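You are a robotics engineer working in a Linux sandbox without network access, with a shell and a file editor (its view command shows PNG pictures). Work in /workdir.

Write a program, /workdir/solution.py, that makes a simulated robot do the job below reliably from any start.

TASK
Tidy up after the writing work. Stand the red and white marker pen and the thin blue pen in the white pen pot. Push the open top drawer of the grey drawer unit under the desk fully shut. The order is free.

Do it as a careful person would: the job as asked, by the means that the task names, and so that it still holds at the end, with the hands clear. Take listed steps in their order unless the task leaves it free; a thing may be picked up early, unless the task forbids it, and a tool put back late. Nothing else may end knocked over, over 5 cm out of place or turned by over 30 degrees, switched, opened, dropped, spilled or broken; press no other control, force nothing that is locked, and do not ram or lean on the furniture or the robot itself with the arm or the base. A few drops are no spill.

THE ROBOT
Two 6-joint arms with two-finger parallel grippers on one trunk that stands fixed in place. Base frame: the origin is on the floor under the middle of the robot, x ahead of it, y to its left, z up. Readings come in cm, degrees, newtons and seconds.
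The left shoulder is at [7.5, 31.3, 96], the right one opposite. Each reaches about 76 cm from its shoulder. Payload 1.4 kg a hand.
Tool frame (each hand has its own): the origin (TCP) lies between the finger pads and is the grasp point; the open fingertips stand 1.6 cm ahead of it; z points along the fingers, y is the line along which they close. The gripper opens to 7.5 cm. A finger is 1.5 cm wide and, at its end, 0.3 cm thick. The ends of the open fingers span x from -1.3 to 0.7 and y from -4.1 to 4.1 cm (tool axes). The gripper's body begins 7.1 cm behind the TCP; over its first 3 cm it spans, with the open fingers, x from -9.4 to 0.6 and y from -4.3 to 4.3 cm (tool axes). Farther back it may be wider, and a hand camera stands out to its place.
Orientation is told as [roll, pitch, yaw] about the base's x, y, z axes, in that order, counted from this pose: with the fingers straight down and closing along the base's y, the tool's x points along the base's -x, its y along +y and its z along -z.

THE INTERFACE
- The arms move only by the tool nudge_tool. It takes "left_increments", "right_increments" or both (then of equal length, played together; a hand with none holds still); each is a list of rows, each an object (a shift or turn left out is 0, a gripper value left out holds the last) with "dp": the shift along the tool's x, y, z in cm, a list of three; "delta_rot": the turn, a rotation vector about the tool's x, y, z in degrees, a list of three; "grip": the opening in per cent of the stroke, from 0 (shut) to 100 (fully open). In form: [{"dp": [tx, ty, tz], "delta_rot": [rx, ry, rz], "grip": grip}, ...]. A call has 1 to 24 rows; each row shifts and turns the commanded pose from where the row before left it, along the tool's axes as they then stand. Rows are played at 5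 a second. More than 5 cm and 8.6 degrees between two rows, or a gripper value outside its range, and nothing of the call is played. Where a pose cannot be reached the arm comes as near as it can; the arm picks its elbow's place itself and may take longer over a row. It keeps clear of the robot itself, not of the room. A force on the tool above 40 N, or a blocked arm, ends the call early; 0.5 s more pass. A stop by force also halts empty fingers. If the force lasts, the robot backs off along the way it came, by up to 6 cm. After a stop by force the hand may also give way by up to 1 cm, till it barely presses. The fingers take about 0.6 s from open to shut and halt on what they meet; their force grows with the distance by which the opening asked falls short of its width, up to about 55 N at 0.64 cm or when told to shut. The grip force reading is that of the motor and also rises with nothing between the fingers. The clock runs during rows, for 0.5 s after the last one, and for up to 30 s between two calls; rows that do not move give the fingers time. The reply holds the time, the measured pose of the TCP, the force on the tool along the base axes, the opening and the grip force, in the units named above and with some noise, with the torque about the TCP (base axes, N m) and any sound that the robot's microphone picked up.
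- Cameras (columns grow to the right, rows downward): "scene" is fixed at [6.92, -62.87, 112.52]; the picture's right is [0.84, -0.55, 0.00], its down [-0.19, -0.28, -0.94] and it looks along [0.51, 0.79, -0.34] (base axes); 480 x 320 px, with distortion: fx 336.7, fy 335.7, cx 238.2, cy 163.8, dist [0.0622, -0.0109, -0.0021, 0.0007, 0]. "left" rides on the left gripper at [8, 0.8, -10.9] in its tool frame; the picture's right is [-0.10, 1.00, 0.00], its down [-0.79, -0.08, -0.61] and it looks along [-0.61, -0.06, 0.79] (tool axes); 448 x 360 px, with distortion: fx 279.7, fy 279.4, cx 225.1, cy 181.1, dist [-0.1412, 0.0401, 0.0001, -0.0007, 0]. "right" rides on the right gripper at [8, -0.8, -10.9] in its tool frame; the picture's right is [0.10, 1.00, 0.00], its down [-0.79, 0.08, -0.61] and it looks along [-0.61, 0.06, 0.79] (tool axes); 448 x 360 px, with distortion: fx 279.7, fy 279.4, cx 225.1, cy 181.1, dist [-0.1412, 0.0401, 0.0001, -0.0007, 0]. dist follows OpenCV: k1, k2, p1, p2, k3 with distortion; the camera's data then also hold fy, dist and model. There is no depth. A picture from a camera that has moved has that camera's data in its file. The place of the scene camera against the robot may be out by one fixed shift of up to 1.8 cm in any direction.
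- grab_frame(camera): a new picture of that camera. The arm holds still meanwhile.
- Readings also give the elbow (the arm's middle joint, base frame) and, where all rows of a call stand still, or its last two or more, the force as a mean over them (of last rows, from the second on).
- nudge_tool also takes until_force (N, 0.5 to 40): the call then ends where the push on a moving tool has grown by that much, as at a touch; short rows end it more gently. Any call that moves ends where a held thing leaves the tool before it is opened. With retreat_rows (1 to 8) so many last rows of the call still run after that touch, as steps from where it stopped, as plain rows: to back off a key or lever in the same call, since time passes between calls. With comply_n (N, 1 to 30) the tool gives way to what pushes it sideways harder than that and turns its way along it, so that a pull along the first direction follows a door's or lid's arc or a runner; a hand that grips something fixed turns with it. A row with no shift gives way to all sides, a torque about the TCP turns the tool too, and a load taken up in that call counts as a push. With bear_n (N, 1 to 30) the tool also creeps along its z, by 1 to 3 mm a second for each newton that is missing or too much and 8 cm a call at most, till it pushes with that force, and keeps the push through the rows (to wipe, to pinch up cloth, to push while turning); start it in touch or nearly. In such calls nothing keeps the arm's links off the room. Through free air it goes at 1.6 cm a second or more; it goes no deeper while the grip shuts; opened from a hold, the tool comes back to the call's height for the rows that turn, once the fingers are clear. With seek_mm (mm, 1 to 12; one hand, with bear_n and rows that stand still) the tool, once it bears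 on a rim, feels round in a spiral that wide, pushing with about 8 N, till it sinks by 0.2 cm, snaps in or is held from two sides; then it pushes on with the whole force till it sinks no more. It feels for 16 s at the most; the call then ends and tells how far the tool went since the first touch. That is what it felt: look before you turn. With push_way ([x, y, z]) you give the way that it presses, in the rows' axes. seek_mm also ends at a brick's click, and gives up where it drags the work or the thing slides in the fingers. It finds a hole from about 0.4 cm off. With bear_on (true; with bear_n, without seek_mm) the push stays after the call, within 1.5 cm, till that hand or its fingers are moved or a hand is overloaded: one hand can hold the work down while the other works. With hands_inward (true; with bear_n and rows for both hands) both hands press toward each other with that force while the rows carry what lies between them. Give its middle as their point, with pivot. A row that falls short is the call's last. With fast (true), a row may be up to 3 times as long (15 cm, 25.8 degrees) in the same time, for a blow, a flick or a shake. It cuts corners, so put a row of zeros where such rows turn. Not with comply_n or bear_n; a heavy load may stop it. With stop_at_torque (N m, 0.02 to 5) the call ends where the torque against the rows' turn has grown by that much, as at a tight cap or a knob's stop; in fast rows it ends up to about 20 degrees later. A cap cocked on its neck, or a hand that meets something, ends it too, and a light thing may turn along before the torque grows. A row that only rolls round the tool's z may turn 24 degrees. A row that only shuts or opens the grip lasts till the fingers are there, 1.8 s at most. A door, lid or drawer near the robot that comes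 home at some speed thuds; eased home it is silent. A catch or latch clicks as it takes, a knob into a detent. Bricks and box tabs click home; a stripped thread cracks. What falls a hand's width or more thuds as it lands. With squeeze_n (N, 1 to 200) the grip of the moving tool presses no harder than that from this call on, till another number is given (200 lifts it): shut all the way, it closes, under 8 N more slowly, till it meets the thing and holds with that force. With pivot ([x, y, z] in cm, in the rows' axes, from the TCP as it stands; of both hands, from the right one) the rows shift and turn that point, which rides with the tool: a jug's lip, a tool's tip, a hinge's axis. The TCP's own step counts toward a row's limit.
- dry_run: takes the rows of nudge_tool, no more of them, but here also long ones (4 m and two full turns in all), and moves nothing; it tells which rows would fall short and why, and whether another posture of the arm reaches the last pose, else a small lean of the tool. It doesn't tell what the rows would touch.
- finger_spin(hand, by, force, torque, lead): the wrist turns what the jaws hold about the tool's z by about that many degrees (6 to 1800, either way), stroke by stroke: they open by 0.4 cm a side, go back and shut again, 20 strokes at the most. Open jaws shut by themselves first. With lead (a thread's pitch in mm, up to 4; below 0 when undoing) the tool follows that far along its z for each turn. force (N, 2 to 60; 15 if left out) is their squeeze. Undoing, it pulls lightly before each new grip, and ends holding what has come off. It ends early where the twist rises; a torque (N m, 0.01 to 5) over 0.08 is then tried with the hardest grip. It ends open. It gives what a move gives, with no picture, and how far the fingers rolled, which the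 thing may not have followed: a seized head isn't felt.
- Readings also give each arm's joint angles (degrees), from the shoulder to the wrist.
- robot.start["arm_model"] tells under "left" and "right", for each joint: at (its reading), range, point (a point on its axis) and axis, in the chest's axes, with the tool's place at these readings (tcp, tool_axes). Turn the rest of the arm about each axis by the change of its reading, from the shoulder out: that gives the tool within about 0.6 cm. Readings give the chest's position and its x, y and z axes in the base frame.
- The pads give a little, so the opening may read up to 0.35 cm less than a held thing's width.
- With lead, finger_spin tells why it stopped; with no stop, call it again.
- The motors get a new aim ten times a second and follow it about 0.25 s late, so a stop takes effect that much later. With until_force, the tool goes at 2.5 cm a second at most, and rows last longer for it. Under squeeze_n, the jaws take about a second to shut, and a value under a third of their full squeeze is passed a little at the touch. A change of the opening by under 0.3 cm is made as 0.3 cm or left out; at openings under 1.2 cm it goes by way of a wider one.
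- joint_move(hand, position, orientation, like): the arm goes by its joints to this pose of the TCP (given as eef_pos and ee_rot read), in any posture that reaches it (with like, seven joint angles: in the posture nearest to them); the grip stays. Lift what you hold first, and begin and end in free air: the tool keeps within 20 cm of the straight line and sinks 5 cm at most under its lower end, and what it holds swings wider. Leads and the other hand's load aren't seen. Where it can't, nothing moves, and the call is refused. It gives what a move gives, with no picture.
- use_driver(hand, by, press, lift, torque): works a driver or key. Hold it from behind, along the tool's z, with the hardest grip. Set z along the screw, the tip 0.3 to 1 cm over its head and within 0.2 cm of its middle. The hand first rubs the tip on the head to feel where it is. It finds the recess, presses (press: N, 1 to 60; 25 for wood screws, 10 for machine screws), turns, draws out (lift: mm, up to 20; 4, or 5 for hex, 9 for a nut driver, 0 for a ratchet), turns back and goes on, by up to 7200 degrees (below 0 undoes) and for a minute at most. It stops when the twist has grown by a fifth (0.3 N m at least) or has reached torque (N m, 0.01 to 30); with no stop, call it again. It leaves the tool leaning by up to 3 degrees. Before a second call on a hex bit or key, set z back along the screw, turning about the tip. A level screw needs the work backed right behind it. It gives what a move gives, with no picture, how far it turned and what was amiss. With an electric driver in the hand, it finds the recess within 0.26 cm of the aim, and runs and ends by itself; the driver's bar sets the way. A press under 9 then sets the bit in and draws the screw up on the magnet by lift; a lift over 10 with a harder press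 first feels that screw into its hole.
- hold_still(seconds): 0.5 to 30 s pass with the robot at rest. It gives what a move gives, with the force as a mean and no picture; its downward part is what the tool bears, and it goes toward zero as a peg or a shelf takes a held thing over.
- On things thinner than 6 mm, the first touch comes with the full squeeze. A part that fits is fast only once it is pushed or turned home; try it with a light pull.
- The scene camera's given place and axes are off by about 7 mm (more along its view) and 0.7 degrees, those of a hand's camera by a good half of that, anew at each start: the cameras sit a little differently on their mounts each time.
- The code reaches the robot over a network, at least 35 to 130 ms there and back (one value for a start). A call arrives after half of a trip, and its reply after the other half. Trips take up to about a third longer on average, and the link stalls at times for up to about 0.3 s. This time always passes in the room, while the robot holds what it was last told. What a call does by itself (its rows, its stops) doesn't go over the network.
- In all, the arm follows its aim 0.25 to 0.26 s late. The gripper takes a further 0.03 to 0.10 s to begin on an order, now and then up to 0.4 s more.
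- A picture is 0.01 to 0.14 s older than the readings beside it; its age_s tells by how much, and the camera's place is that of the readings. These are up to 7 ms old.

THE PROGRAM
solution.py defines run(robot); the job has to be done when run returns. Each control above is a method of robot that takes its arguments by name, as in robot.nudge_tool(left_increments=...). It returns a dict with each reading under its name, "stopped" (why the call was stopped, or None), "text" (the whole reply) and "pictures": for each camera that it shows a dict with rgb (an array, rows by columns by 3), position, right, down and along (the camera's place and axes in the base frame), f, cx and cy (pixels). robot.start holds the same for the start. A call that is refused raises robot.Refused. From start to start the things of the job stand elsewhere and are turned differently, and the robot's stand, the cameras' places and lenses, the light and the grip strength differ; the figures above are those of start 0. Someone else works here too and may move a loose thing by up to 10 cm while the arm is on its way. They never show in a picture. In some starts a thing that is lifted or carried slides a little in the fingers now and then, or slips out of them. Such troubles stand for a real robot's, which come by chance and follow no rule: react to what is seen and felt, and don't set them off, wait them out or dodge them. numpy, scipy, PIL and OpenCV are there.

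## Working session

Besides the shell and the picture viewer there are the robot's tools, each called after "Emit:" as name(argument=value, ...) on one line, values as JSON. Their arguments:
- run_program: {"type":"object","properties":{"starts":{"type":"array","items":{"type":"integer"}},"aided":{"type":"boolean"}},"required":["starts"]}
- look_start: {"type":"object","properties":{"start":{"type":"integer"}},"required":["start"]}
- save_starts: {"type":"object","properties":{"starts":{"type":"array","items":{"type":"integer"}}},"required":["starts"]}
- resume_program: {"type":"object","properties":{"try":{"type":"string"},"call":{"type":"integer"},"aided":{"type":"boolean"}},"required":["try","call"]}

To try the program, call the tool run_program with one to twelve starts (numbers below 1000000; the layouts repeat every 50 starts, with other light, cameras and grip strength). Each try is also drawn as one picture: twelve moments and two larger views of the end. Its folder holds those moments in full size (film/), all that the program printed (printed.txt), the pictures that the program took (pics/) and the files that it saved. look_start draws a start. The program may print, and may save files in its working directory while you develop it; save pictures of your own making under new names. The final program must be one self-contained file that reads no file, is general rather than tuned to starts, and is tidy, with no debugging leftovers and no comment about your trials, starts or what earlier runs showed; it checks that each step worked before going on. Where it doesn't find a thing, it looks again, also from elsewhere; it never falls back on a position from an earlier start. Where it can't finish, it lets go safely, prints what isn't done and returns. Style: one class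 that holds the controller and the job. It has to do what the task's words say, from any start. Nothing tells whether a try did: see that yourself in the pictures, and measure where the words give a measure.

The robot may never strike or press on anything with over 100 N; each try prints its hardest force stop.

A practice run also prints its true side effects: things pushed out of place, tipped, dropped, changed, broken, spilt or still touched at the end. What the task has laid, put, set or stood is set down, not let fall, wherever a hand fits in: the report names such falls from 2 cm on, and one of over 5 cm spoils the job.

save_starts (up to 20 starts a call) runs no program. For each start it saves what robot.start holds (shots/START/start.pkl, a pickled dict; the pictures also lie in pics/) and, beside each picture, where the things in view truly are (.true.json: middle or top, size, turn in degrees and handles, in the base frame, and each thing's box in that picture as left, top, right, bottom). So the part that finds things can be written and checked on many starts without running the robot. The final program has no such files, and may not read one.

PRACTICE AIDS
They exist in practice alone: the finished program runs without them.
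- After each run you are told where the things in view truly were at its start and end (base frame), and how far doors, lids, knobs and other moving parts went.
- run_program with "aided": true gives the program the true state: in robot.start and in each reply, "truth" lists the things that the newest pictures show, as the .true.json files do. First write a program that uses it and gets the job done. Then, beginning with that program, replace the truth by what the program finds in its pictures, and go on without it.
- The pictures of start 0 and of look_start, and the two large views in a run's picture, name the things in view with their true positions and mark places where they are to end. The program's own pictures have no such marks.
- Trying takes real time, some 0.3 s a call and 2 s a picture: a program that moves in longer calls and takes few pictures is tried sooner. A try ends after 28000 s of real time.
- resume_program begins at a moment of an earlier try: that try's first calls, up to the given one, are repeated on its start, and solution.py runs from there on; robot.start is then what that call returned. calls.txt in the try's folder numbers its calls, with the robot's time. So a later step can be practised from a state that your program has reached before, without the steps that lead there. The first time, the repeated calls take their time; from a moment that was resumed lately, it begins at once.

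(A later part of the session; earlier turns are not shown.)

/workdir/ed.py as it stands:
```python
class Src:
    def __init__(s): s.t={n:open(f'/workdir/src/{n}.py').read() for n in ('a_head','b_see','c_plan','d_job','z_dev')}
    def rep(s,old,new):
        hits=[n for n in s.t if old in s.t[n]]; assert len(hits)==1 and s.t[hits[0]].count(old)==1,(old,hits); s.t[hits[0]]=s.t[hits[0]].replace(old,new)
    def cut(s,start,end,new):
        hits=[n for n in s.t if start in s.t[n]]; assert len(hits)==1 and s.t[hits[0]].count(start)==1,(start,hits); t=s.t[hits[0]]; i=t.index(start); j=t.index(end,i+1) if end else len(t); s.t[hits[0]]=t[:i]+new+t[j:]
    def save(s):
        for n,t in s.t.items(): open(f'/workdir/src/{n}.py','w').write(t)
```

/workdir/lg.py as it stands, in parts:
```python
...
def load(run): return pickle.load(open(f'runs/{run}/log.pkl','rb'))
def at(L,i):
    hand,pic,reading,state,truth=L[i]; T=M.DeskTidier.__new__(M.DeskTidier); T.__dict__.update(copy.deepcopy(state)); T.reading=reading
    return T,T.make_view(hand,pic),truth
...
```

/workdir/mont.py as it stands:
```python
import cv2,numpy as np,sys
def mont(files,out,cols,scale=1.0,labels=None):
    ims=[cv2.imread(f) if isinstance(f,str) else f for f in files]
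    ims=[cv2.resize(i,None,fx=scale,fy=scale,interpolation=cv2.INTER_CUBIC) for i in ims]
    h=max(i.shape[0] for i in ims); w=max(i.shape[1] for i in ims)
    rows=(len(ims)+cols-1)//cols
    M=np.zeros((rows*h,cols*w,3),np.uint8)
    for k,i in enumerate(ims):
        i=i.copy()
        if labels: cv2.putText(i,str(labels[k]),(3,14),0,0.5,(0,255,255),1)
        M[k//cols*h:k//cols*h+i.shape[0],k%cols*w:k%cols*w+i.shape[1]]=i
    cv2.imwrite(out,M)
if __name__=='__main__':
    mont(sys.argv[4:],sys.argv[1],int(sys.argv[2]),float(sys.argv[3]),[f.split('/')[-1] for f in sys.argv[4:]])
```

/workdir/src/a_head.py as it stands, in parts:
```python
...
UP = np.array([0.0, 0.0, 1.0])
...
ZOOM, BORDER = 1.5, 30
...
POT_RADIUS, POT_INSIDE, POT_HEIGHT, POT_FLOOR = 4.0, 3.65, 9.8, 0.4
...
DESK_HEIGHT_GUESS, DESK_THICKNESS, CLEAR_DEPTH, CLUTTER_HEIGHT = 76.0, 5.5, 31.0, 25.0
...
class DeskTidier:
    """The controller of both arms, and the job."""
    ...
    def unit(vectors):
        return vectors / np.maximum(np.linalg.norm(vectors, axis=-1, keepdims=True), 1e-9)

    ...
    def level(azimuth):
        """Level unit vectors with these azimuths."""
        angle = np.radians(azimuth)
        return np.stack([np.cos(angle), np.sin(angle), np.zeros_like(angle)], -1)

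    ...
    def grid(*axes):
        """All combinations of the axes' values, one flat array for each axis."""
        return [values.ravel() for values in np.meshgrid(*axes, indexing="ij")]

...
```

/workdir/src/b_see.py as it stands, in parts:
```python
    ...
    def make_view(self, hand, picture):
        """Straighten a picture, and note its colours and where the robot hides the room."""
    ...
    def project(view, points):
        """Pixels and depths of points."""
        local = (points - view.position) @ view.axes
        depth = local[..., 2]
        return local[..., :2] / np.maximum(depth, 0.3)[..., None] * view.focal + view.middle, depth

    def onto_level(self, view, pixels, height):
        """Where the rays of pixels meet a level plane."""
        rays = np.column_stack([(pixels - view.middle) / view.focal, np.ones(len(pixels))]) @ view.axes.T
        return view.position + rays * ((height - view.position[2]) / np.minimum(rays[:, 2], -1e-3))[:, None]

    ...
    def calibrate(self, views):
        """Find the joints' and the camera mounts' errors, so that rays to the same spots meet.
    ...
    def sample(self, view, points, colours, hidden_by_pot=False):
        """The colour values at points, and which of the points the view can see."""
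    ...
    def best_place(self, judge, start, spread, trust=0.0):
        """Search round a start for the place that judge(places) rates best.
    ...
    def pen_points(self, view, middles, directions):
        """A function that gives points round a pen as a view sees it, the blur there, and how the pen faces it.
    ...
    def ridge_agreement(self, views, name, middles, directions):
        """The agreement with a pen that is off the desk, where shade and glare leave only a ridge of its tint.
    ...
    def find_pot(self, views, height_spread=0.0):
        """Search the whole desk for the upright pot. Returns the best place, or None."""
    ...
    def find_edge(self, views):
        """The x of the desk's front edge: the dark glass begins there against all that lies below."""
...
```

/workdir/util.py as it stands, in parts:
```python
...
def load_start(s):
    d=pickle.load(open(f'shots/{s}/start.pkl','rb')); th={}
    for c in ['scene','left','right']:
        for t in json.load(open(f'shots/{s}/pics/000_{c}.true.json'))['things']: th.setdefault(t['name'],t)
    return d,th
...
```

```bash
cd /workdir && python3 lg.py 007_start10 1 2 3 17 18 19 && cut -c1-240 runs/007_start32/printed.txt | grep -v look | head -70
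```

```text
   calibrate: 1150 [-0.5  0.  -0.7 -0.7  0.4 -5.7] [-1.7  0.5 -0.8  2.4  1.9  0.5]
   survey: pot [63.7  2.3 76.4] TRUE [63.9, 3.1, 80.9] 141.0 edge 49.19999999999992 drawer [36.2 -6.3 57.4] marker [55.  22.1 76.6 88.2] TRUE [54.6, 23.1, 76.9] 91.0 blue pen [ 70.2 -12.5  76.4 115.1] TRUE [70.5, -11.9, 76.5] 116.0
[42] >> shut_drawer ()
   send right 73 rows {'until_force': 15} -> stopped in row 9 (right hand): the force on the tool changed by as much as was asked; the commanded pose now lies on the row's line, as far along as the tool got tcp [ 61.3 -22.9  52.6] off [0. 0
   send right 20 rows {'until_force': 15} -> stopped in row 4 (right hand): the force on the tool changed by as much as was asked; the commanded pose now lies on the row's line, as far along as the tool got tcp [ 61.6 -22.8  52.5] off [0. 0
   send right 19 rows {'until_force': 20} -> stopped in row 4 (right hand): the force on the tool changed by as much as was asked; the commanded pose now lies on the row's line, as far along as the tool got tcp [ 61.5 -22.9  52.3] off [0. 0
[82] >> pick_up (marker)
   plan_grip: (left,[ 1.  1. 10.  5.  0.])
   track_pot: [64.1  2.4 76.4] TRUE [63.9, 3.1, 80.9] 141.0
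   track_lying: [54.8 22.4 76.4 89.5] TRUE [54.6, 23.1, 76.9] 91.0
   touch_down: -0.25 tcp [54.9 27.  78. ] off [0.2 0.1 0.9] F [0.5, -0.5, 4.3] gap 4.69 gf 0.2
   set_fingers: tcp [55.  27.  77.9] off [0.2 0.  0.9] F [-0.1, -0.2, 4.0] gap 2.9 gf 0.2
   set_fingers: tcp [54.8 26.8 77.9] off [ 0.  -0.1  0.8] F [-2.1, 0.2, 5.2] gap 1.95 gf 20.3
[103] >> stand_in_pot ()
   track_pot: [64.   2.4 76.4] TRUE [63.9, 3.1, 80.9] 141.0
       {place=[-0.   0.3 -0.5] fit=0.66 worst=0.66 seen=0.44}
       {place=[-0.   0.4 -1.3] fit=0.66 worst=0.66 seen=0.44}
   measure_held: True dtip [ 0.   0.  -0.2] swing -0 middle [63.8  2.5 95.5] up [-0.4  0.  57. ] TRUE [63.5, 3.3, 95.1] 101.0
   touch_down: -0.04 tcp [63.6  2.6 88.1] off [ 0.1 -0.1  0.6] F [-2.2, 1.0, 2.5] gap 1.95 gf 20.8
   track_pot: [63.9  2.3 76.4] TRUE [63.9, 3.1, 80.9] 141.0
[123] >> let_go ()
   set_fingers: tcp [63.6  2.7 87.8] off [ 0.1 -0.   0.3] F [-0.2, 0.6, 2.6] gap 3.37 gf 0.1
[132] >> inspect_pot ()
   track_pot: [64.4  2.  76.4] TRUE [63.9, 3.1, 80.9] 141.0
   find_standing: marker {place=[ 0.  -0.1  0.   0.1  1. ] fit=0.60 worst=0.60 seen=1.00} TRUE [64.0, 2.9, 83.1] -20.0
[136] >> pick_up (blue pen)
   plan_grip: (right,[ 1. -1. 45. 18. 36.])
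   track_pot: [64.4  2.3 76.4] TRUE [63.9, 3.1, 80.9] 141.0
   track_lying: [ 70.1 -12.3  76.4 114.7] TRUE [70.5, -11.9, 76.5] 116.0
   touch_down: 0.31 tcp [66.2 -8.4 78.5] off [-0.6 -0.3  0.9] F [-8.7, -2.6, 7.4] gap 5.02 gf 0.9
   set_fingers: tcp [66.4 -8.5 78.1] off [-0.4 -0.4  0.5] F [-7.2, -3.6, 6.3] gap 2.01 gf 0.6
   set_fingers: tcp [66.7 -8.1 77.8] off [-0.1 -0.   0.2] F [-6.2, -1.4, 6.4] gap 0.0 gf 43.5
   send right 2 rows {} -> a pose was out of reach tcp [67.4 -7.3 78.7] off [0. 0. 0.] F [0.5, 1.6, -0.8] gap 3.8 gf 0.1
   set_fingers: tcp [67.4 -7.3 78.7] off [0. 0. 0.] F [0.5, 1.6, -0.8] gap 3.8 gf 0.1
Setback: the fingers missed the blue pen.
[160] >> search ()
[210] >> inspect_pot ()
   track_pot: [63.9  2.4 76.4] TRUE [63.9, 3.1, 80.9] 141.0
   find_standing: marker {place=[ 0.6  0.3  0.1 -0.1  1. ] fit=0.63 worst=0.64 seen=1.00} TRUE [64.0, 2.9, 83.1] -20.0
   find_standing: blue pen None TRUE [69.1, -13.1, 76.6] 95.0
[218] >> search ()
[268] >> inspect_pot ()
   track_pot: [63.7  2.3 76.4] TRUE [63.9, 3.1, 80.9] 141.0
   find_standing: marker {place=[ 0.6  0.   0.2 -0.2  1. ] fit=0.68 worst=0.69 seen=1.00} TRUE [64.0, 2.9, 83.1] -20.0
   find_standing: blue pen None TRUE [69.1, -13.1, 76.6] 95.0
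[277] >> inspect_pot ()
   track_pot: [64.   2.2 76.4] TRUE [63.9, 3.1, 80.9] 141.0
   find_standing: marker {place=[ 0.2  0.1  0.  -0.1  1. ] fit=0.68 worst=0.69 seen=1.00} TRUE [64.0, 2.9, 83.1] -20.0
   find_standing: blue pen None TRUE [69.1, -13.1, 76.6] 95.0
Not done: the blue pen is not in the pot.
```

View /workdir/v/l.png

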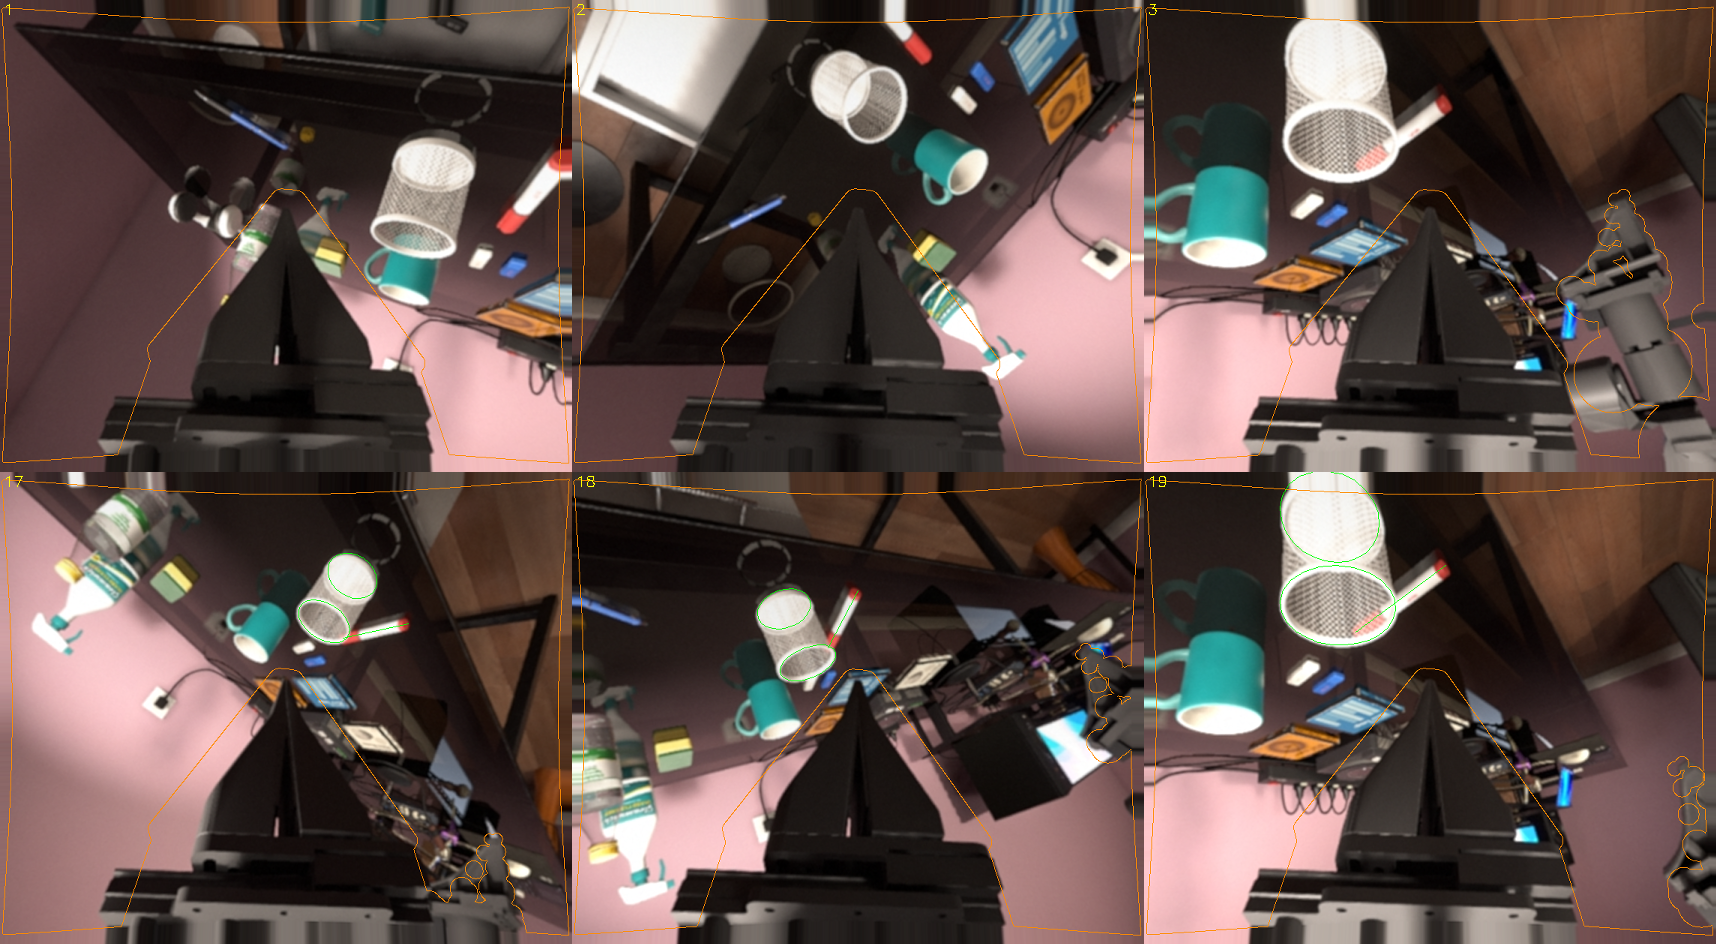

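```bash
cd /workdir && sed -n 1,60p off1.py && ls runs/005_start0 && cat mont.py
```

```text
import sys,pickle,time,types,numpy as np
from util import load_start
src=open('src/a_head.py').read()+open('src/b_see.py').read(); M=types.ModuleType('m'); exec(src,M.__dict__)
def views_of(run,s):
    d,th=load_start(s); T=M.DeskTidier(types.SimpleNamespace(start=d)); V=[]
    for tag,c,r,last in pickle.load(open(f'runs/{run}_start{s}/log.pkl','rb')):
        if c!='scene': T.reading=last; V.append(T.make_view(c,r['pictures'][c]))
    return T,V,th
def f(b,tr): return 'None' if b is None else f"err {np.round(b.place-tr,1)} fit {b.fit:.2f} worst {b.worst:.2f} seen {b.seen:.1f}"
if __name__=='__main__':
  for s in map(int,sys.argv[1:] or (0,1,2,11,16,29,32,34)):
    t=time.time(); T,V,th=views_of('005',s); t1=time.time(); n=T.calibrate(V); t2=time.time()
    print(s,'close',n,[np.round(T.joint_error[h],1).tolist() for h in M.HANDS],f'{t1-t:.1f} {t2-t1:.1f}')
    b=T.find_pot(V,1.); print('  pot',f(b,np.r_[th['pen pot']['centre'][:2],76])); T.pot=b.place; T.desk=b.place[2]
    for n,k in (('marker','marker pen'),('blue pen','pen')):
        print('  ',n,f(T.find_lying(V,n,.5),np.r_[th[k]['centre'][:2],76,th[k]['yaw']%360]))
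    h=th['top drawer unit drawer']['handles'][0]
    print('   drawer',f(T.find_drawer([V[0],V[6]]),np.r_[h[0]+3.3,h[1],57]),'edge',round(T.find_edge(V)-(h[0]-27.2),1),f'{time.time()-t2:.1f}s')
calls.txt
film
film.png
log.pkl
pics
printed.txt
solution.py
import cv2,numpy as np,sys
def mont(files,out,cols,scale=1.0,labels=None):
    ims=[cv2.imread(f) if isinstance(f,str) else f for f in files]
    ims=[cv2.resize(i,None,fx=scale,fy=scale,interpolation=cv2.INTER_CUBIC) for i in ims]
    h=max(i.shape[0] for i in ims); w=max(i.shape[1] for i in ims)
    rows=(len(ims)+cols-1)//cols
    M=np.zeros((rows*h,cols*w,3),np.uint8)
    for k,i in enumerate(ims):
        i=i.copy()
        if labels: cv2.putText(i,str(labels[k]),(3,14),0,0.5,(0,255,255),1)
        M[k//cols*h:k//cols*h+i.shape[0],k%cols*w:k%cols*w+i.shape[1]]=i
    cv2.imwrite(out,M)
if __name__=='__main__':
    mont(sys.argv[4:],sys.argv[1],int(sys.argv[2]),float(sys.argv[3]),[f.split('/')[-1] for f in sys.argv[4:]])
```

```bash
cd /workdir && cat > strips.py <<'E'
from lg import *
import off1
NM={'marker':'marker pen','blue pen':'pen'}
def strip(T,v,place,r=0.5,L=10,W=2.2,px=0.1):
    a=np.arange(-L,L,px); s=np.arange(-W,W,px); A,S=np.meshgrid(a,s)
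    m=place[:3]+[0,0,r]; pts,_,_=T.pen_points(v,m[None],T.level(place[3:4]))
    P=pts(A.ravel(),S.ravel(),0.)[0]; p,d=T.project(v,P); p=p.astype(np.float32).reshape(*A.shape,2)
    im=cv2.remap(v.rgb[...,::-1],p[...,0],p[...,1],cv2.INTER_LINEAR)
    fr=cv2.remap(np.minimum(v.free,1e3),p[...,0],p[...,1],cv2.INTER_NEAREST)>d.reshape(A.shape)
    im=np.uint8(255*(im/255.)**.7); im[~fr]//=4
    return im,fr.mean()
def views(run):
    L=load(run); T0,_,_=at(L,12); out=[]
    T=at(L,0)[0]; V=[at(L,i)[1] for i in range(12)]; T.calibrate(V); T.desk=T0.desk; T.pot=T0.pot; T.edge=T0.edge
    tr=L[12][4]
    return L,T,V
if __name__=='__main__':
    ims=[];lab=[]
    for run in sys.argv[1:]:
        L,T,V=views(run); tr=L[12][4]; off=T.pot-np.r_[tr['pen pot']['centre'][:2],76]
        for i in range(len(L)):
            Ti,v,t=(T,V[i],tr) if i<12 else at(L,i)
            c=t['pen']['centre']
            if c[2]>77 or not(i<12 or 'left' and i%1==0): continue
            pl=np.r_[c[:2],76,t['pen']['yaw']]+np.r_[off,0]
            im,fr=strip(Ti,v,pl)
            if fr>0.6: ims.append(im); lab.append(f'{run[9:]}:{i}')
    print(len(ims)); mont(ims[:96],'v/s.png',8,1.0,lab)
E
python3 strips.py 007_start0 007_start4 007_start10 007_start16 007_start29 007_start32
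```

```text
128
```

View /workdir/v/s.png

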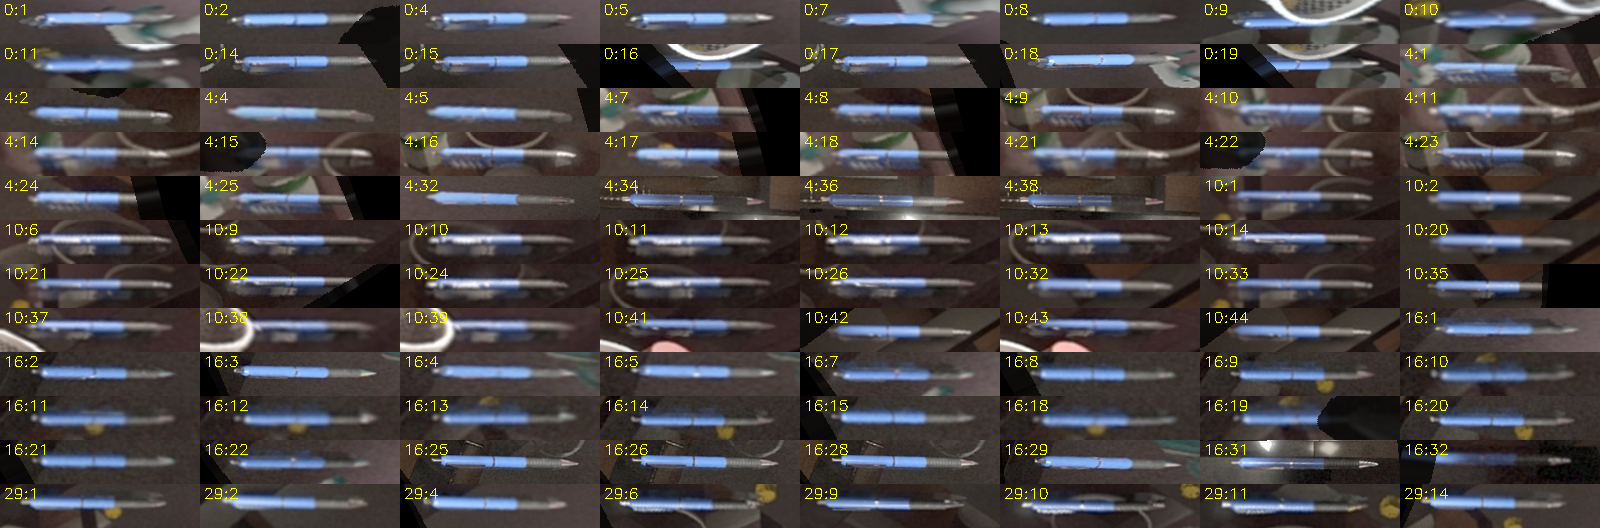

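```bash
cd /workdir && cp -r src src_v1 && python3 - <<'E'
from ed import Src
S=Src()
S.cut('# The things. A pen','POT_RADIUS, POT_INSIDE','''# The things. Along its axis a pen has stretches that are tinted, plain (without its tint), pale
# against the dark desk, or void (beyond its ends).
WHITE, BRIGHTNESS, REDNESS, BLUENESS = range(4)
PENS = {
    "marker": SimpleNamespace(
        half=6.75, radius=0.92, grip_in=2.2, bank=25, tint=REDNESS, patch=4.4,
        tinted=(-6.75, -6.5, -6.2, 2.4, 3.0, 3.7, 4.4, 5.1, 5.7, 6.3, 6.75), plain=(-7.7, -5.2, -3, 0, 1.0, 1.6, 7.6, 8.2),
        pale=(-5.5, -4.5, -3.3, -2.1, -0.9, 0.3, 1.5), void=(-9.5, -8.5, 8.5, 9.5)),
    "blue pen": SimpleNamespace(
        half=7.1, radius=0.5, grip_in=2.9, bank=15, tint=BLUENESS, patch=-2.3,
        tinted=(-6.1, -5.6, -5.0, -4.1, -3.2, -2.3, -0.7, 0.2, 0.9, 1.4), plain=(-8.5, -7.7, -7.1, 2.3, 3, 4),
        pale=(2.5, 3.3, 4.1, 4.9, 5.5, 6.0, 6.4), void=(-11, -10.6, -10.1, -9.5, -8.7, -7.9)),
}
''')
S.cut('    @staticmethod\n    def colour_maps','    def place_camera','''    @staticmethod
    def colour_maps(rgb):
        """The whiteness, brightness, redness and blueness of each pixel."""
        red, green, blue = np.moveaxis(cv2.GaussianBlur(rgb.astype(np.float32), (0, 0), 0.8), -1, 0)
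        most, least = np.maximum(np.maximum(red, green), blue), np.minimum(np.minimum(red, green), blue)
        white = np.clip((least - 55) / 60, 0, 1) * np.clip((0.36 - (most - least) / (most + 1)) / 0.14, 0, 1)
        return np.stack([white, np.log(most + 25) / 4, np.maximum(red - np.maximum(green, blue), 0) / (red + 40),
                         np.maximum(blue - np.maximum(green, red), 0) / (blue + 40)], -1)

''')
S.cut('    def pen_points(','    def standing_axes','''    def ridges(self, view, name, middles, directions, colour, on, off, hidden_by_pot=False):
        """How much a pen stands out in a colour against what lies on both sides of it, from 0 to 1.

        For each place of the pen, returns the sum and the count over the spots in sight along its
        axis that should stand out, and the same for those that should not.
        """
        pen, along = PENS[name], np.array(on + off, float)
        wanted = np.arange(len(along)) < len(on)
        sight = view.position - middles
        distance, toward = np.linalg.norm(sight, axis=1, keepdims=True), (sight * directions).sum(1, keepdims=True)
        facing = self.unit(sight - toward * directions)
        end_on = (np.abs(along) >= pen.half) * np.clip(3 * np.sign(along) * toward / distance, 0, 1)
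        forward = pen.radius * (0.85 - np.where(wanted, 0.85, 1.7) * end_on)
        spots = middles[:, None] + along[:, None] * directions[:, None] + forward[..., None] * facing[:, None]
        aside, flank = np.cross(directions, facing), pen.radius + 0.15 + 2.0 * ZOOM * distance / view.focal
        values, seen = self.sample(view, np.stack([spots + (side * width * aside)[:, None] for side in (-1, 1)
                                                   for width in (pen.radius / 2, flank)]), colour, hidden_by_pot)
        ridge = np.maximum(values[::2].mean(0) - 0.8 * values[1::2].max(0) - 0.2 * values[1::2].min(0), 0)
        ridge, seen = ridge / (ridge + 0.08), seen.all(0) * 1.0
        return np.stack([ridge * seen @ wanted, seen @ wanted, ridge * seen @ ~wanted, seen @ ~wanted])

    def pen_agreement(self, views, name, middles, directions):
        """The agreement with a pen by its tint, the strength of that tint, and the share of it that is in sight."""
        pen = PENS[name]
        on, ons, off, offs = sum(self.ridges(view, name, middles, directions, pen.tint, pen.tinted, pen.plain)
                                 for view in views)
        return on / (ons + 1) - 0.5 * off / (offs + 1), on / (ons + 1), ons / len(pen.tinted) / len(views)

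    def lying_agreement(self, view, name):
        """A judge of places (x, y, height of the desk, azimuth) of a lying pen, by its tint and its pale part."""
        pen = PENS[name]

        def judge(places):
            axis = places[:, :3] + pen.radius * UP, self.level(places[:, 3])
            on, ons, off, offs = self.ridges(view, name, *axis, pen.tint, pen.tinted, pen.plain, True)
            tint = on / (ons + 1) - off / (offs + 1)
            seen = ons / len(pen.tinted)
            on, ons, off, offs = self.ridges(view, name, *axis, BRIGHTNESS, pen.pale, pen.void, True)
            return tint + 0.5 * (on / (ons + 1) - off / (offs + 1)), tint, seen

        return judge

    def sightings(self, view, name):
        """Places where one view shows a pen lying, each as the pair of its two ways round."""
        pen = PENS[name]
        tint = cv2.morphologyEx(view.colours[..., pen.tint], cv2.MORPH_TOPHAT, np.ones((61, 61), np.uint8))
        rows, columns = np.nonzero((tint > 0.12) & (tint == cv2.dilate(tint, np.ones((13, 13), np.uint8)))
                                   & (view.free > 0))
        spots = self.onto_level(view, np.column_stack([columns, rows]), self.desk + pen.radius)
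        spots = spots[(spots[:, 0] > self.edge - 3) & (spots[:, 0] < self.edge + CLEAR_DEPTH) & (np.abs(spots[:, 1]) < 70)]
        index, azimuth, shift = self.grid(np.arange(len(spots)), np.arange(0, 360, 6.0), np.array([-2.5, 0, 2.5]))
        middles = spots[index] - (pen.patch + shift)[:, None] * self.level(azimuth)
        places = np.column_stack([middles[:, :2], np.full(len(index), self.desk), azimuth])
        judge, pairs = self.lying_agreement(view, name), []
        fits = judge(places)[0]
        while len(pairs) < 3 and len(fits) and fits.max() > 0.2:
            start = places[fits.argmax()]
            found = self.best_place(judge, start, (0.6, 0.6, 0, 4))
            twin = found.place + np.append(2 * pen.patch * self.level(found.place[3]), 180)
            pairs.append((found, self.best_place(judge, twin, (0.2, 0.2, 0, 1.5))))
            fits[np.linalg.norm(places[:, :2] - start[:2], axis=1) < 8] = 0
        return pairs

''')
S.rep('''self.ridge_agreement(views, name, *self.standing_axes''','''self.pen_agreement(views, name, *self.standing_axes''')
S.rep('''self.ridge_agreement([view], held.name''','''self.pen_agreement([view], held.name''')
S.save()
E
cat > det.py <<'E'
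from lg import *
import time,os
NM={'marker':'marker pen','blue pen':'pen'}
def cases(run):
    if run.startswith('005'):
        s=int(run.split('start')[1]); d,th=load_start(s); T=M.DeskTidier(types.SimpleNamespace(start=d)); V=[]
        for tag,c,r,last in load(run):
            if c!='scene': T.reading=last; V.append(T.make_view(c,r['pictures'][c]))
        T.calibrate(V); T.pot=T.find_pot(V,1.).place; T.desk=T.pot[2]; T.edge=T.find_edge(V)
        return [(i,T,v,th) for i,v in enumerate(V)],T.pot-np.r_[th['pen pot']['centre'][:2],76]
    L=load(run); T0=at(L,12)[0]; T=at(L,0)[0]; V=[at(L,i)[1] for i in range(12)]; T.calibrate(V); T.desk=T0.desk; T.pot=T0.pot; T.edge=T0.edge
    tr=L[12][4]
    return [(i,T,V[i],tr) for i in range(12)]+[(i,*at(L,i)) for i in range(12,len(L))],T.pot-np.r_[tr['pen pot']['centre'][:2],76]
if __name__=='__main__':
  rows=[]
  for run in sys.argv[1:]:
    C,off=cases(run); t=time.time()
    for i,T,v,tr in C:
        for n in NM:
            c=tr[NM[n]]['centre']; pen=M.PENS[n]
            lying=c[2]<77.3; pl=np.r_[c[:2],76,tr[NM[n]]['yaw']]+np.r_[off,0]
            patch=lambda p:p[:3]+pen.patch*T.level(p[3])
            vis=T.lying_agreement(v,n)(pl[None])[2][0] if lying else 0; hit=False
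            for a,b in T.sightings(v,n):
                if b.fit>a.fit: a,b=b,a
                d=patch(a.place)-patch(pl); da=(a.place[3]-pl[3]+180)%360-180
                good=lying and np.linalg.norm(d[:2])<2.5 and min(abs(da),180-abs(da))<15; hit|=good
                rows.append((run,i,n,good,lying,a.fit,a.worst,a.seen,a.fit-b.fit,da,d@T.level(pl[3]),d@T.level(pl[3]+90),*a.place[:2],T.edge))
            if vis>0.9 and not hit: rows.append((run,i,n,None,lying,*[0]*10))
    print(run,len(C),f'{(time.time()-t)/len(C):.2f}s/view',flush=True)
  pickle.dump(rows,open(os.environ.get('OUT','det.pkl'),'wb'))
E
cat > det2.py <<'E'
import pickle,numpy as np,sys
np.set_printoptions(precision=2,suppress=True,linewidth=200)
rows=sum((pickle.load(open(f,'rb')) for f in sys.argv[1:]),[])
for n in ('marker','blue pen'):
    R=[r for r in rows if r[2]==n]; G=np.array([r[5:] for r in R if r[3]]); q=[0,2,10,50,90,100]
    full=G[G[:,2]>0.85]
    print(n,'good',len(G),'full',len(full),'missed',[(r[0][4:],r[1]) for r in R if r[3] is None])
    print(' fit',np.percentile(full[:,0],q),'tint',np.percentile(full[:,1],q),'partial fit',np.percentile(G[G[:,2]<=.85,0],q))
    print(' flips',[(r[0][4:],r[1],round(r[8],2)) for r in R if r[3] and abs(r[9])>90],'margin',np.percentile(full[:,3],q))
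    ok=full[np.abs(full[:,4])<90]; print(' err az/along/side mean',ok[:,4:7].mean(0),'sd',ok[:,4:7].std(0))
    B=sorted([r for r in R if r[3] is not None and not r[3] and r[4]],key=lambda r:-r[5]); print(' false',len(B))
    for r in B[:12]: print('   ',r[0],r[1],np.array(r[5:]))
E
(OUT=d1.pkl OMP_NUM_THREADS=1 python3 det.py 007_start0 007_start4 007_start10 005_start1 005_start2 005_start11 005_start34 & OUT=d2.pkl OMP_NUM_THREADS=1 python3 det.py 007_start16 007_start29 007_start32; wait) && python3 det2.py d1.pkl d2.pkl
```

```text
007_start0 26 0.35s/view
007_start16 35 0.59s/view
007_start4 46 0.37s/view
007_start10 45 0.35s/view
007_start29 68 0.40s/view
005_start1 12 0.37s/view
005_start2 12 0.35s/view
007_start32 46 0.33s/view
005_start11 12 0.31s/view
005_start34 12 0.30s/view
marker good 134 full 74 missed [('start4', 3), ('start4', 7), ('start4', 18), ('start10', 16), ('start10', 36), ('start16', 4)]
 fit [0.51 0.55 0.67 1.01 1.09 1.14] tint [0.39 0.39 0.51 0.68 0.74 0.78] partial fit [0.56 0.59 0.68 0.95 1.05 1.11]
 flips [('start4', 12, 0.0), ('start10', 8, 0.21), ('start10', 10, 0.06), ('start10', 13, 0.08), ('start10', 24, 0.11), ('start10', 27, 0.04), ('start16', 16, 0.09), ('start16', 23, 0.0)] margin [0.02 0.07 0.11 0.48 0.65 0.8 ]
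 err az/along/side mean [0.19 0.12 0.06] sd [3.69 0.4  0.55]
 false 409
    007_start10 36 [  0.85   0.54   0.73   0.18 174.44 -12.09   0.62  54.67   9.03  45.  ]
    007_start10 36 [   0.81    0.49    0.73    0.13 -177.76  -12.24   -0.06   54.54    8.94   45.  ]
    007_start4 3 [  0.8    0.51   1.     0.19 174.53 -11.49   0.06  53.43  27.38  44.2 ]
    005_start11 5 [   0.79    0.45    1.      0.47 -179.19  -11.73    0.05   43.3    25.93   38.6 ]
    007_start10 16 [   0.78    0.45    1.      0.18 -177.72  -12.17    0.12   54.59    9.13   45.  ]
    007_start16 17 [ 0.77  0.52  0.27  0.77 21.36 -0.97  3.03 58.59 28.18 48.2 ]
    007_start10 16 [  0.73   0.43   1.     0.15 175.67 -12.38   0.44  54.39   8.93  45.  ]
    007_start4 12 [ 0.73  0.62  0.73  0.1  16.96  0.61 -0.43 55.74 30.35 44.2 ]
    007_start10 7 [  0.73   0.63   0.73   0.28  16.19 -12.21   0.01  46.06   7.02  45.  ]
    007_start4 20 [  0.72   0.44   0.36   0.48 115.31 -48.5  -13.28  61.86 -10.92  44.2 ]
    007_start29 9 [   0.71    0.37    0.27    0.71 -179.02   -9.68   -0.4    56.38    3.58   38.4 ]
    007_start32 0 [   0.69    0.65    0.73    0.16 -161.37    0.76   -1.05   53.88   31.58   49.2 ]
blue pen good 184 full 136 missed [('start32', 16)]
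 fit [0.42 0.63 0.74 0.87 0.96 0.98] tint [0.32 0.48 0.56 0.65 0.7  0.72] partial fit [0.44 0.51 0.59 0.74 0.86 0.95]
 flips [('start0', 6, 0.21), ('start4', 13, 0.02), ('start4', 29, 0.02), ('start4', 31, 0.01), ('start4', 38, 0.03), ('start10', 4, 0.03), ('start10', 18, 0.02), ('start10', 22, 0.1), ('start10', 23, 0.04), ('start10', 30, 0.02), ('start1', 6, 0.06), ('start1', 9, 0.05), ('start1', 10, 0.05), ('start1', 11, 0.06), ('start2', 3, 0.02), ('start2', 7, 0.03), ('start11', 6, 0.01), ('start34', 10, 0.0), ('start16', 6, 0.09), ('start16', 19, 0.09)] margin [0.   0.02 0.09 0.24 0.32 0.44]
 err az/along/side mean [-1.78  0.29  0.23] sd [1.92 0.53 0.35]
 false 362
    007_start16 23 [ 0.78  0.5   0.7   0.31 63.71 30.64 27.84 79.34 30.68 48.2 ]
    005_start11 3 [ 0.75  0.49  0.9   0.34 97.04  8.63 47.21 69.51 31.76 38.6 ]
    007_start0 19 [ 0.73  0.52  0.2   0.27 -4.65 -2.87  0.45 63.14 -7.42 44.  ]
    007_start0 3 [ 0.72  0.48  0.4   0.11  0.58 -3.49  0.81 62.73 -6.7  44.  ]
    007_start29 16 [  0.71   0.57   0.4    0.2   23.68   0.21  -0.14  49.4  -17.43  38.4 ]
    007_start10 34 [  0.67   0.47   0.2    0.3  160.78   0.27  -0.07  57.34 -20.98  45.  ]
    007_start29 19 [  0.66   0.53   0.4    0.15  25.21   0.34  -0.17  49.44 -17.34  38.4 ]
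    005_start1 10 [  0.65   0.64   1.     0.01 158.76  36.24  25.98  73.31  19.78  45.  ]
    007_start32 33 [  0.64   0.64   1.     0.04 -91.29  29.86 -13.62  82.35  14.85  49.2 ]
    007_start32 21 [  0.64   0.64   1.     0.02 -91.42  29.56 -13.76  82.52  14.56  49.2 ]
    007_start32 10 [   0.64    0.64    1.      0.1  -112.5    22.29  -20.9    82.61   14.53   49.2 ]
    005_start2 11 [  0.64   0.64   1.     0.06 102.96 -34.3   12.14  81.77  20.69  48.8 ]
```

```bash
cd /workdir && python3 - <<'E'
from ed import Src
S=Src()
S.cut('    def ridges(','    def standing_axes','''    def ridges(self, view, name, middles, directions, spots, colour, hidden_by_pot=False):
        """How much a pen stands out in a colour against what lies on both sides of it, from 0 to 1.

        Returns that, and whether it is in sight, for each place of the pen and each spot along its axis.
        """
        pen, along = PENS[name], np.array(spots, float)
        sight = view.position - middles
        distance, toward = np.linalg.norm(sight, axis=1, keepdims=True), (sight * directions).sum(1, keepdims=True)
        facing = self.unit(sight - toward * directions)
        end_on = np.clip(3 * np.sign(along) * toward / distance, 0, 1)
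        forward = 0.85 * pen.radius * (1 - end_on * (1 + np.sign(np.abs(along) - pen.half)))
        points = middles[:, None] + along[:, None] * directions[:, None] + forward[..., None] * facing[:, None]
        aside, flank = np.cross(directions, facing), pen.radius + 0.15 + 2.0 * ZOOM * distance / view.focal
        values, seen = self.sample(view, np.stack([points + (side * width * aside)[:, None] for side in (-1, 1)
                                                   for width in (pen.radius / 2, flank)]), colour, hidden_by_pot)
        ridge = np.maximum(values[::2].mean(0) - 0.8 * values[1::2].max(0) - 0.2 * values[1::2].min(0), 0)
        return np.stack([ridge / (ridge + 0.08), np.ones_like(ridge)]) * seen.all(0)

    def raised_agreement(self, views, name, middles, directions):
        """The agreement with a pen that is off the desk, the strength of its tint, and the share of it in sight."""
        pen = PENS[name]
        sums = sum(self.ridges(view, name, middles, directions, pen.tinted + pen.plain, pen.tint) for view in views)
        (on, ons), (off, offs) = (part.sum(-1) for part in np.split(sums, [len(pen.tinted)], -1))
        return on / (ons + 1) - 0.5 * off / (offs + 1), on / (ons + 1), ons / len(pen.tinted) / len(views)

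    def lying_agreement(self, views, name, slack=0.0):
        """A judge of places (x, y, height of the desk, azimuth) of a lying pen, by its tint and its pale part.

        Each view may put the pen to one side by the slack.
        """
        pen = PENS[name]
        sizes = [len(spots) for spots in (pen.tinted, pen.plain, pen.pale, pen.void)]
        weights = np.repeat(np.array([1, -1, 0.5, -0.5]) / sizes, sizes)
        shifts = np.unique([-slack, 0, slack])[:, None, None]

        def judge(places):
            middles = places[:, :3] + pen.radius * UP + shifts * self.level(places[:, 3] + 90)
            axis, sums = (middles.reshape(-1, 3), np.tile(self.level(places[:, 3]), (len(shifts), 1))), 0.0
            for view in views:
                both = np.concatenate([self.ridges(view, name, *axis, pen.tinted + pen.plain, pen.tint, True),
                                       self.ridges(view, name, *axis, pen.pale + pen.void, BRIGHTNESS, True)], -1)
                both = both.reshape(2, len(shifts), len(places), -1)
                sums = sums + both[:, (both[0, ..., :sizes[0]]).sum(-1).argmax(0), np.arange(len(places))]
            ridge = (sums[0] + 0.02) / (sums[1] + 0.1)
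            return ridge @ weights, ridge[:, :sizes[0]].mean(1), (sums[1, :, :sizes[0]] > 0).mean(1)

        return judge

    def either_way(self, judge, name, found, margin=0.0):
        """The found place of a lying pen, or the pen turned end for end if that agrees better by the margin."""
        for pivot in (0.0, PENS[name].patch):
            turned = found.place + np.append(2 * pivot * self.level(found.place[3]), 180)
            turned = self.best_place(judge, turned, (0.3, 0.3, 0, 2))
            if turned.fit > found.fit + margin:
                return turned
        return found

    def find_lying(self, views, name):
        """Search the clear part of the desk for a lying pen. Returns the best place, or None."""
        pen, starts = PENS[name], []
        for view in views:
            tint = cv2.morphologyEx(view.colours[..., pen.tint], cv2.MORPH_TOPHAT, np.ones((61, 61), np.uint8))
            peaks = (tint > 0.12) & (tint == cv2.dilate(tint, np.ones((13, 13), np.uint8))) & (view.free > 0)
            spots = self.onto_level(view, np.argwhere(peaks)[:, ::-1], self.desk + pen.radius)
            spots = spots[(np.abs(spots[:, 0] - self.edge - CLEAR_DEPTH / 2) < CLEAR_DEPTH / 2) & (np.abs(spots[:, 1]) < 70)]
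            index, azimuth, shift = self.grid(np.arange(len(spots)), np.arange(0, 360, 6.0), np.array([-2, 0, 2]))
            middles = spots[index] - (pen.patch + shift)[:, None] * self.level(azimuth)
            places = np.column_stack([middles[:, :2], np.full(len(index), self.desk), azimuth])
            if len(places):
                starts.append(places[np.argsort(-self.lying_agreement([view], name)(places)[0])[:40]])
        if not starts:
            return None
        places, judge = np.vstack(starts), self.lying_agreement(views, name, 0.4 * (len(views) > 1))
        fits, found = judge(places)[0], []
        for _ in range(2):
            start = places[fits.argmax()]
            found.append(self.best_place(judge, start, (0.7, 0.7, 0, 4)))
            fits[np.linalg.norm(places[:, :2] - start[:2], axis=1) < 8] = -1
        best = self.either_way(judge, name, max(found, key=lambda candidate: candidate.fit))
        return best if best.fit > PEN_FIT else None

''')
S.t['b_see']=S.t['b_see'].replace('self.pen_agreement(','self.raised_agreement(')
S.rep('RELAY_COST = 6.0','RELAY_COST, PEN_FIT = 6.0, 0.0')
S.save()
E
cat > det.py <<'E'
from lg import *
import time,os
NM={'marker':'marker pen','blue pen':'pen'}
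def cases(run):
    if run.startswith('005'):
        s=int(run.split('start')[1]); d,th=load_start(s); T=M.DeskTidier(types.SimpleNamespace(start=d)); V=[]
        for tag,c,r,last in load(run):
            if c!='scene': T.reading=last; V.append(T.make_view(c,r['pictures'][c]))
        T.calibrate(V); T.pot=T.find_pot(V,1.).place; T.desk=T.pot[2]; T.edge=T.find_edge(V)
        return [(i,T,v,th) for i,v in enumerate(V)],T.pot-np.r_[th['pen pot']['centre'][:2],76]
    L=load(run); T0=at(L,12)[0]; T=at(L,0)[0]; V=[at(L,i)[1] for i in range(12)]; T.calibrate(V); T.desk=T0.desk; T.pot=T0.pot; T.edge=T0.edge
    tr=L[12][4]
    return [(i,T,V[i],tr) for i in range(12)]+[(i,*at(L,i)) for i in range(12,len(L))],T.pot-np.r_[tr['pen pot']['centre'][:2],76]
if __name__=='__main__':
  rows=[]
  for run in sys.argv[1:]:
    C,off=cases(run); t=time.time()
    sets=[('all',C[0][1],[c[2] for c in C[:12]],C[0][3]),('R',C[0][1],[c[2] for c in C[:6]],C[0][3]),('L',C[0][1],[c[2] for c in C[6:12]],C[0][3])]+[(i,T,[v],tr) for i,T,v,tr in C[:45]]
    for i,T,V,tr in sets:
        for n in NM:
            c=tr[NM[n]]['centre']; pen=M.PENS[n]
            lying=c[2]<77.3; pl=np.r_[c[:2],76,tr[NM[n]]['yaw']]+np.r_[off,0]
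            if not lying or T.pot is None: continue
            patch=lambda p:p[:3]+pen.patch*T.level(p[3])
            vis=T.lying_agreement(V,n)(pl[None])[2][0]; a=T.find_lying(V,n)
            if a is None: rows.append((run,i,n,'none',vis,0,0,0,0,0,0,0,0)); continue
            d=patch(a.place)-patch(pl); da=(a.place[3]-pl[3]+180)%360-180
            near=np.linalg.norm((a.place-pl)[:2])
            kind='good' if near<2.5 and abs(da)<15 else 'flip' if near<12 and abs(da)>160 else 'off' if near<8 else 'false'
            rows.append((run,i,n,kind,vis,a.fit,a.worst,a.seen,da,d@T.level(pl[3]),d@T.level(pl[3]+90),a.place[0]-T.edge,a.place[1]))
    print(run,len(C),f'{(time.time()-t):.0f}s',flush=True)
  pickle.dump(rows,open(os.environ.get('OUT','det.pkl'),'wb'))
E
cat > det2.py <<'E'
import pickle,numpy as np,sys
np.set_printoptions(precision=2,suppress=True,linewidth=200)
rows=sum((pickle.load(open(f,'rb')) for f in sys.argv[1:]),[]); q=[0,2,10,50,100]
for n in ('marker','blue pen'):
  for multi in (True,False):
    R=[r for r in rows if r[2]==n and isinstance(r[1],str)==multi]; G=np.array([r[4:] for r in R if r[3]=='good' and r[4]>0.85])
    print(n,'multi' if multi else 'single','good',len(G),'fit',np.percentile(G[:,1],q),'tint',np.percentile(G[:,2],q),'err az/along/side',G[:,4:7].mean(0),G[:,4:7].std(0))
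    B=sorted([r for r in R if r[3]!='good' and (r[5]>0.5 or r[4]>0.85)],key=lambda r:-r[5])
    for r in B[:9]: print('   ',r[0],r[1],r[3],np.array(r[4:]))
    print('    bad',len(B))
E
cat > det.sh <<'E'
(OUT=d1.pkl OMP_NUM_THREADS=1 python3 det.py 007_start0 007_start4 007_start10 005_start1 005_start2 005_start11 005_start34 >/dev/null & OUT=d2.pkl OMP_NUM_THREADS=1 python3 det.py 007_start16 007_start29 007_start32 005_start0 005_start16 005_start29 005_start32 | tail -1; wait) && python3 det2.py d1.pkl d2.pkl
E
sh det.sh
```

```text
005_start32 12 17s
marker multi good 42 fit [0.85 0.87 0.91 1.06 1.12] tint [0.54 0.55 0.6  0.73 0.79] err az/along/side [-0.81  0.06 -0.18] [1.55 0.32 0.48]
    bad 0
marker single good 68 fit [0.69 0.72 0.93 1.02 1.15] tint [0.44 0.47 0.63 0.71 0.79] err az/along/side [0.23 0.09 0.05] [2.75 0.36 0.57]
    007_start10 16 flip [   1.      0.79    0.52    1.   -177.8   -12.16    0.12    9.6     9.13]
    007_start4 7 flip [  1.     0.73   0.47   1.   171.1  -11.54   0.82   8.72  27.45]
    005_start11 5 flip [   0.64    0.72    0.45    1.   -179.32  -11.7     0.06    4.72   25.96]
    007_start4 3 flip [   1.      0.71    0.54    1.   -179.05  -11.69   -0.25    9.     27.27]
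    007_start10 5 flip [  0.45   0.7    0.45   1.   178.85 -12.26   0.38   9.51   9.12]
    007_start10 0 flip [   0.64    0.68    0.44    1.   -178.9   -11.79   -0.11   10.      8.83]
    007_start10 29 flip [  0.45   0.67   0.43   1.   178.91 -12.03   0.44   9.73   9.2 ]
    005_start0 5 flip [  0.36   0.64   0.42   1.   178.83 -12.67   0.53   2.72  30.41]
    005_start32 6 flip [  0.55   0.58   0.4    1.   176.54 -12.76  -0.09   5.71  18.2 ]
    bad 17
blue pen multi good 42 fit [0.64 0.75 0.83 0.91 1.02] tint [0.59 0.61 0.64 0.7  0.75] err az/along/side [-1.32  0.31  0.28] [1.28 0.33 0.34]
    bad 0
blue pen single good 158 fit [0.57 0.64 0.74 0.85 0.99] tint [0.44 0.52 0.59 0.68 0.74] err az/along/side [-1.64  0.33  0.24] [1.93 0.42 0.34]
    007_start4 38 flip [   1.      0.81    0.66    1.   -177.18   -0.97   -0.18   10.39   -6.65]
    007_start4 34 flip [   1.      0.78    0.65    1.   -177.72   -0.67   -0.08   10.52   -6.95]
    005_start0 10 flip [  1.     0.66   0.57   1.   172.1    1.41   0.53  18.98  -6.64]
    005_start1 10 false [  1.     0.66   0.67   1.   159.04  36.25  25.98  28.32  19.78]
    007_start32 10 false [   0.4     0.65    0.66    1.   -113.26   22.26  -20.91   33.44   14.47]
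    007_start16 19 false [  1.     0.63   0.65   1.   -16.14  27.54  19.12  33.26  19.3 ]
    005_start34 4 false [  0.     0.61   0.58   1.   102.88  42.17 -14.32  28.01  10.54]
    007_start32 36 false [  0.4    0.61   0.62   1.   -89.65  29.13 -13.04  32.64  14.14]
    007_start32 24 false [  0.4    0.6    0.62   1.   -92.22  29.03 -13.38  32.99  13.96]
    bad 35
```

```bash
cd /workdir && cat > t7.py <<'E'
from det import *
from strips import strip
ims=[];lab=[]
for run,idx,n in (('007_start10',(16,5,0,29,36),'marker'),('007_start4',(7,3,12),'marker'),('007_start4',(34,36,38,32),'blue pen'),('007_start16',(31,),'blue pen')):
    C,off=cases(run)
    for i in idx:
        _,T,v,tr=C[i]; c=tr[NM[n]]['centre']; pl=np.r_[c[:2],76,tr[NM[n]]['yaw']]+np.r_[off,0]
        j=T.lying_agreement([v],n); b=T.best_place(j,pl,(.5,.5,0,3)); print(run,i,n,b.place-pl,round(b.fit,2),round(b.worst,2))
        pen=M.PENS[n]; ax=((b.place[:3]+[0,0,pen.radius])[None],T.level(b.place[3:]))
        if n=='blue pen': print('    ',T.ridges(v,n,*ax,pen.pale+pen.void,M.BRIGHTNESS)[0,0])
        ims.append(strip(T,v,b.place,pen.radius,L=12,W=2.8,px=0.06)[0]); lab.append(f'{run[9:]}:{i}')
mont(ims,'v/s.png',4,1,lab)
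E
python3 t7.py
```

```text
007_start10 16 marker [ 0.15  0.29  0.   -2.48] 1.1 0.75Traceback (most recent call last):
  File "/workdir/t7.py", line 11, in <module>
    ims.append(strip(T,v,b.place,pen.radius,L=12,W=2.8,px=0.06)[0]); lab.append(f'{run[9:]}:{i}')
               ~~~~~^^^^^^^^^^^^^^^^^^^^^^^^^^^^^^^^^^^^^^^^^^^
  File "/workdir/strips.py", line 6, in strip
    m=place[:3]+[0,0,r]; pts,_,_=T.pen_points(v,m[None],T.level(place[3:4]))
                                 ^^^^^^^^^^^^
AttributeError: 'DeskTidier' object has no attribute 'pen_points'
```

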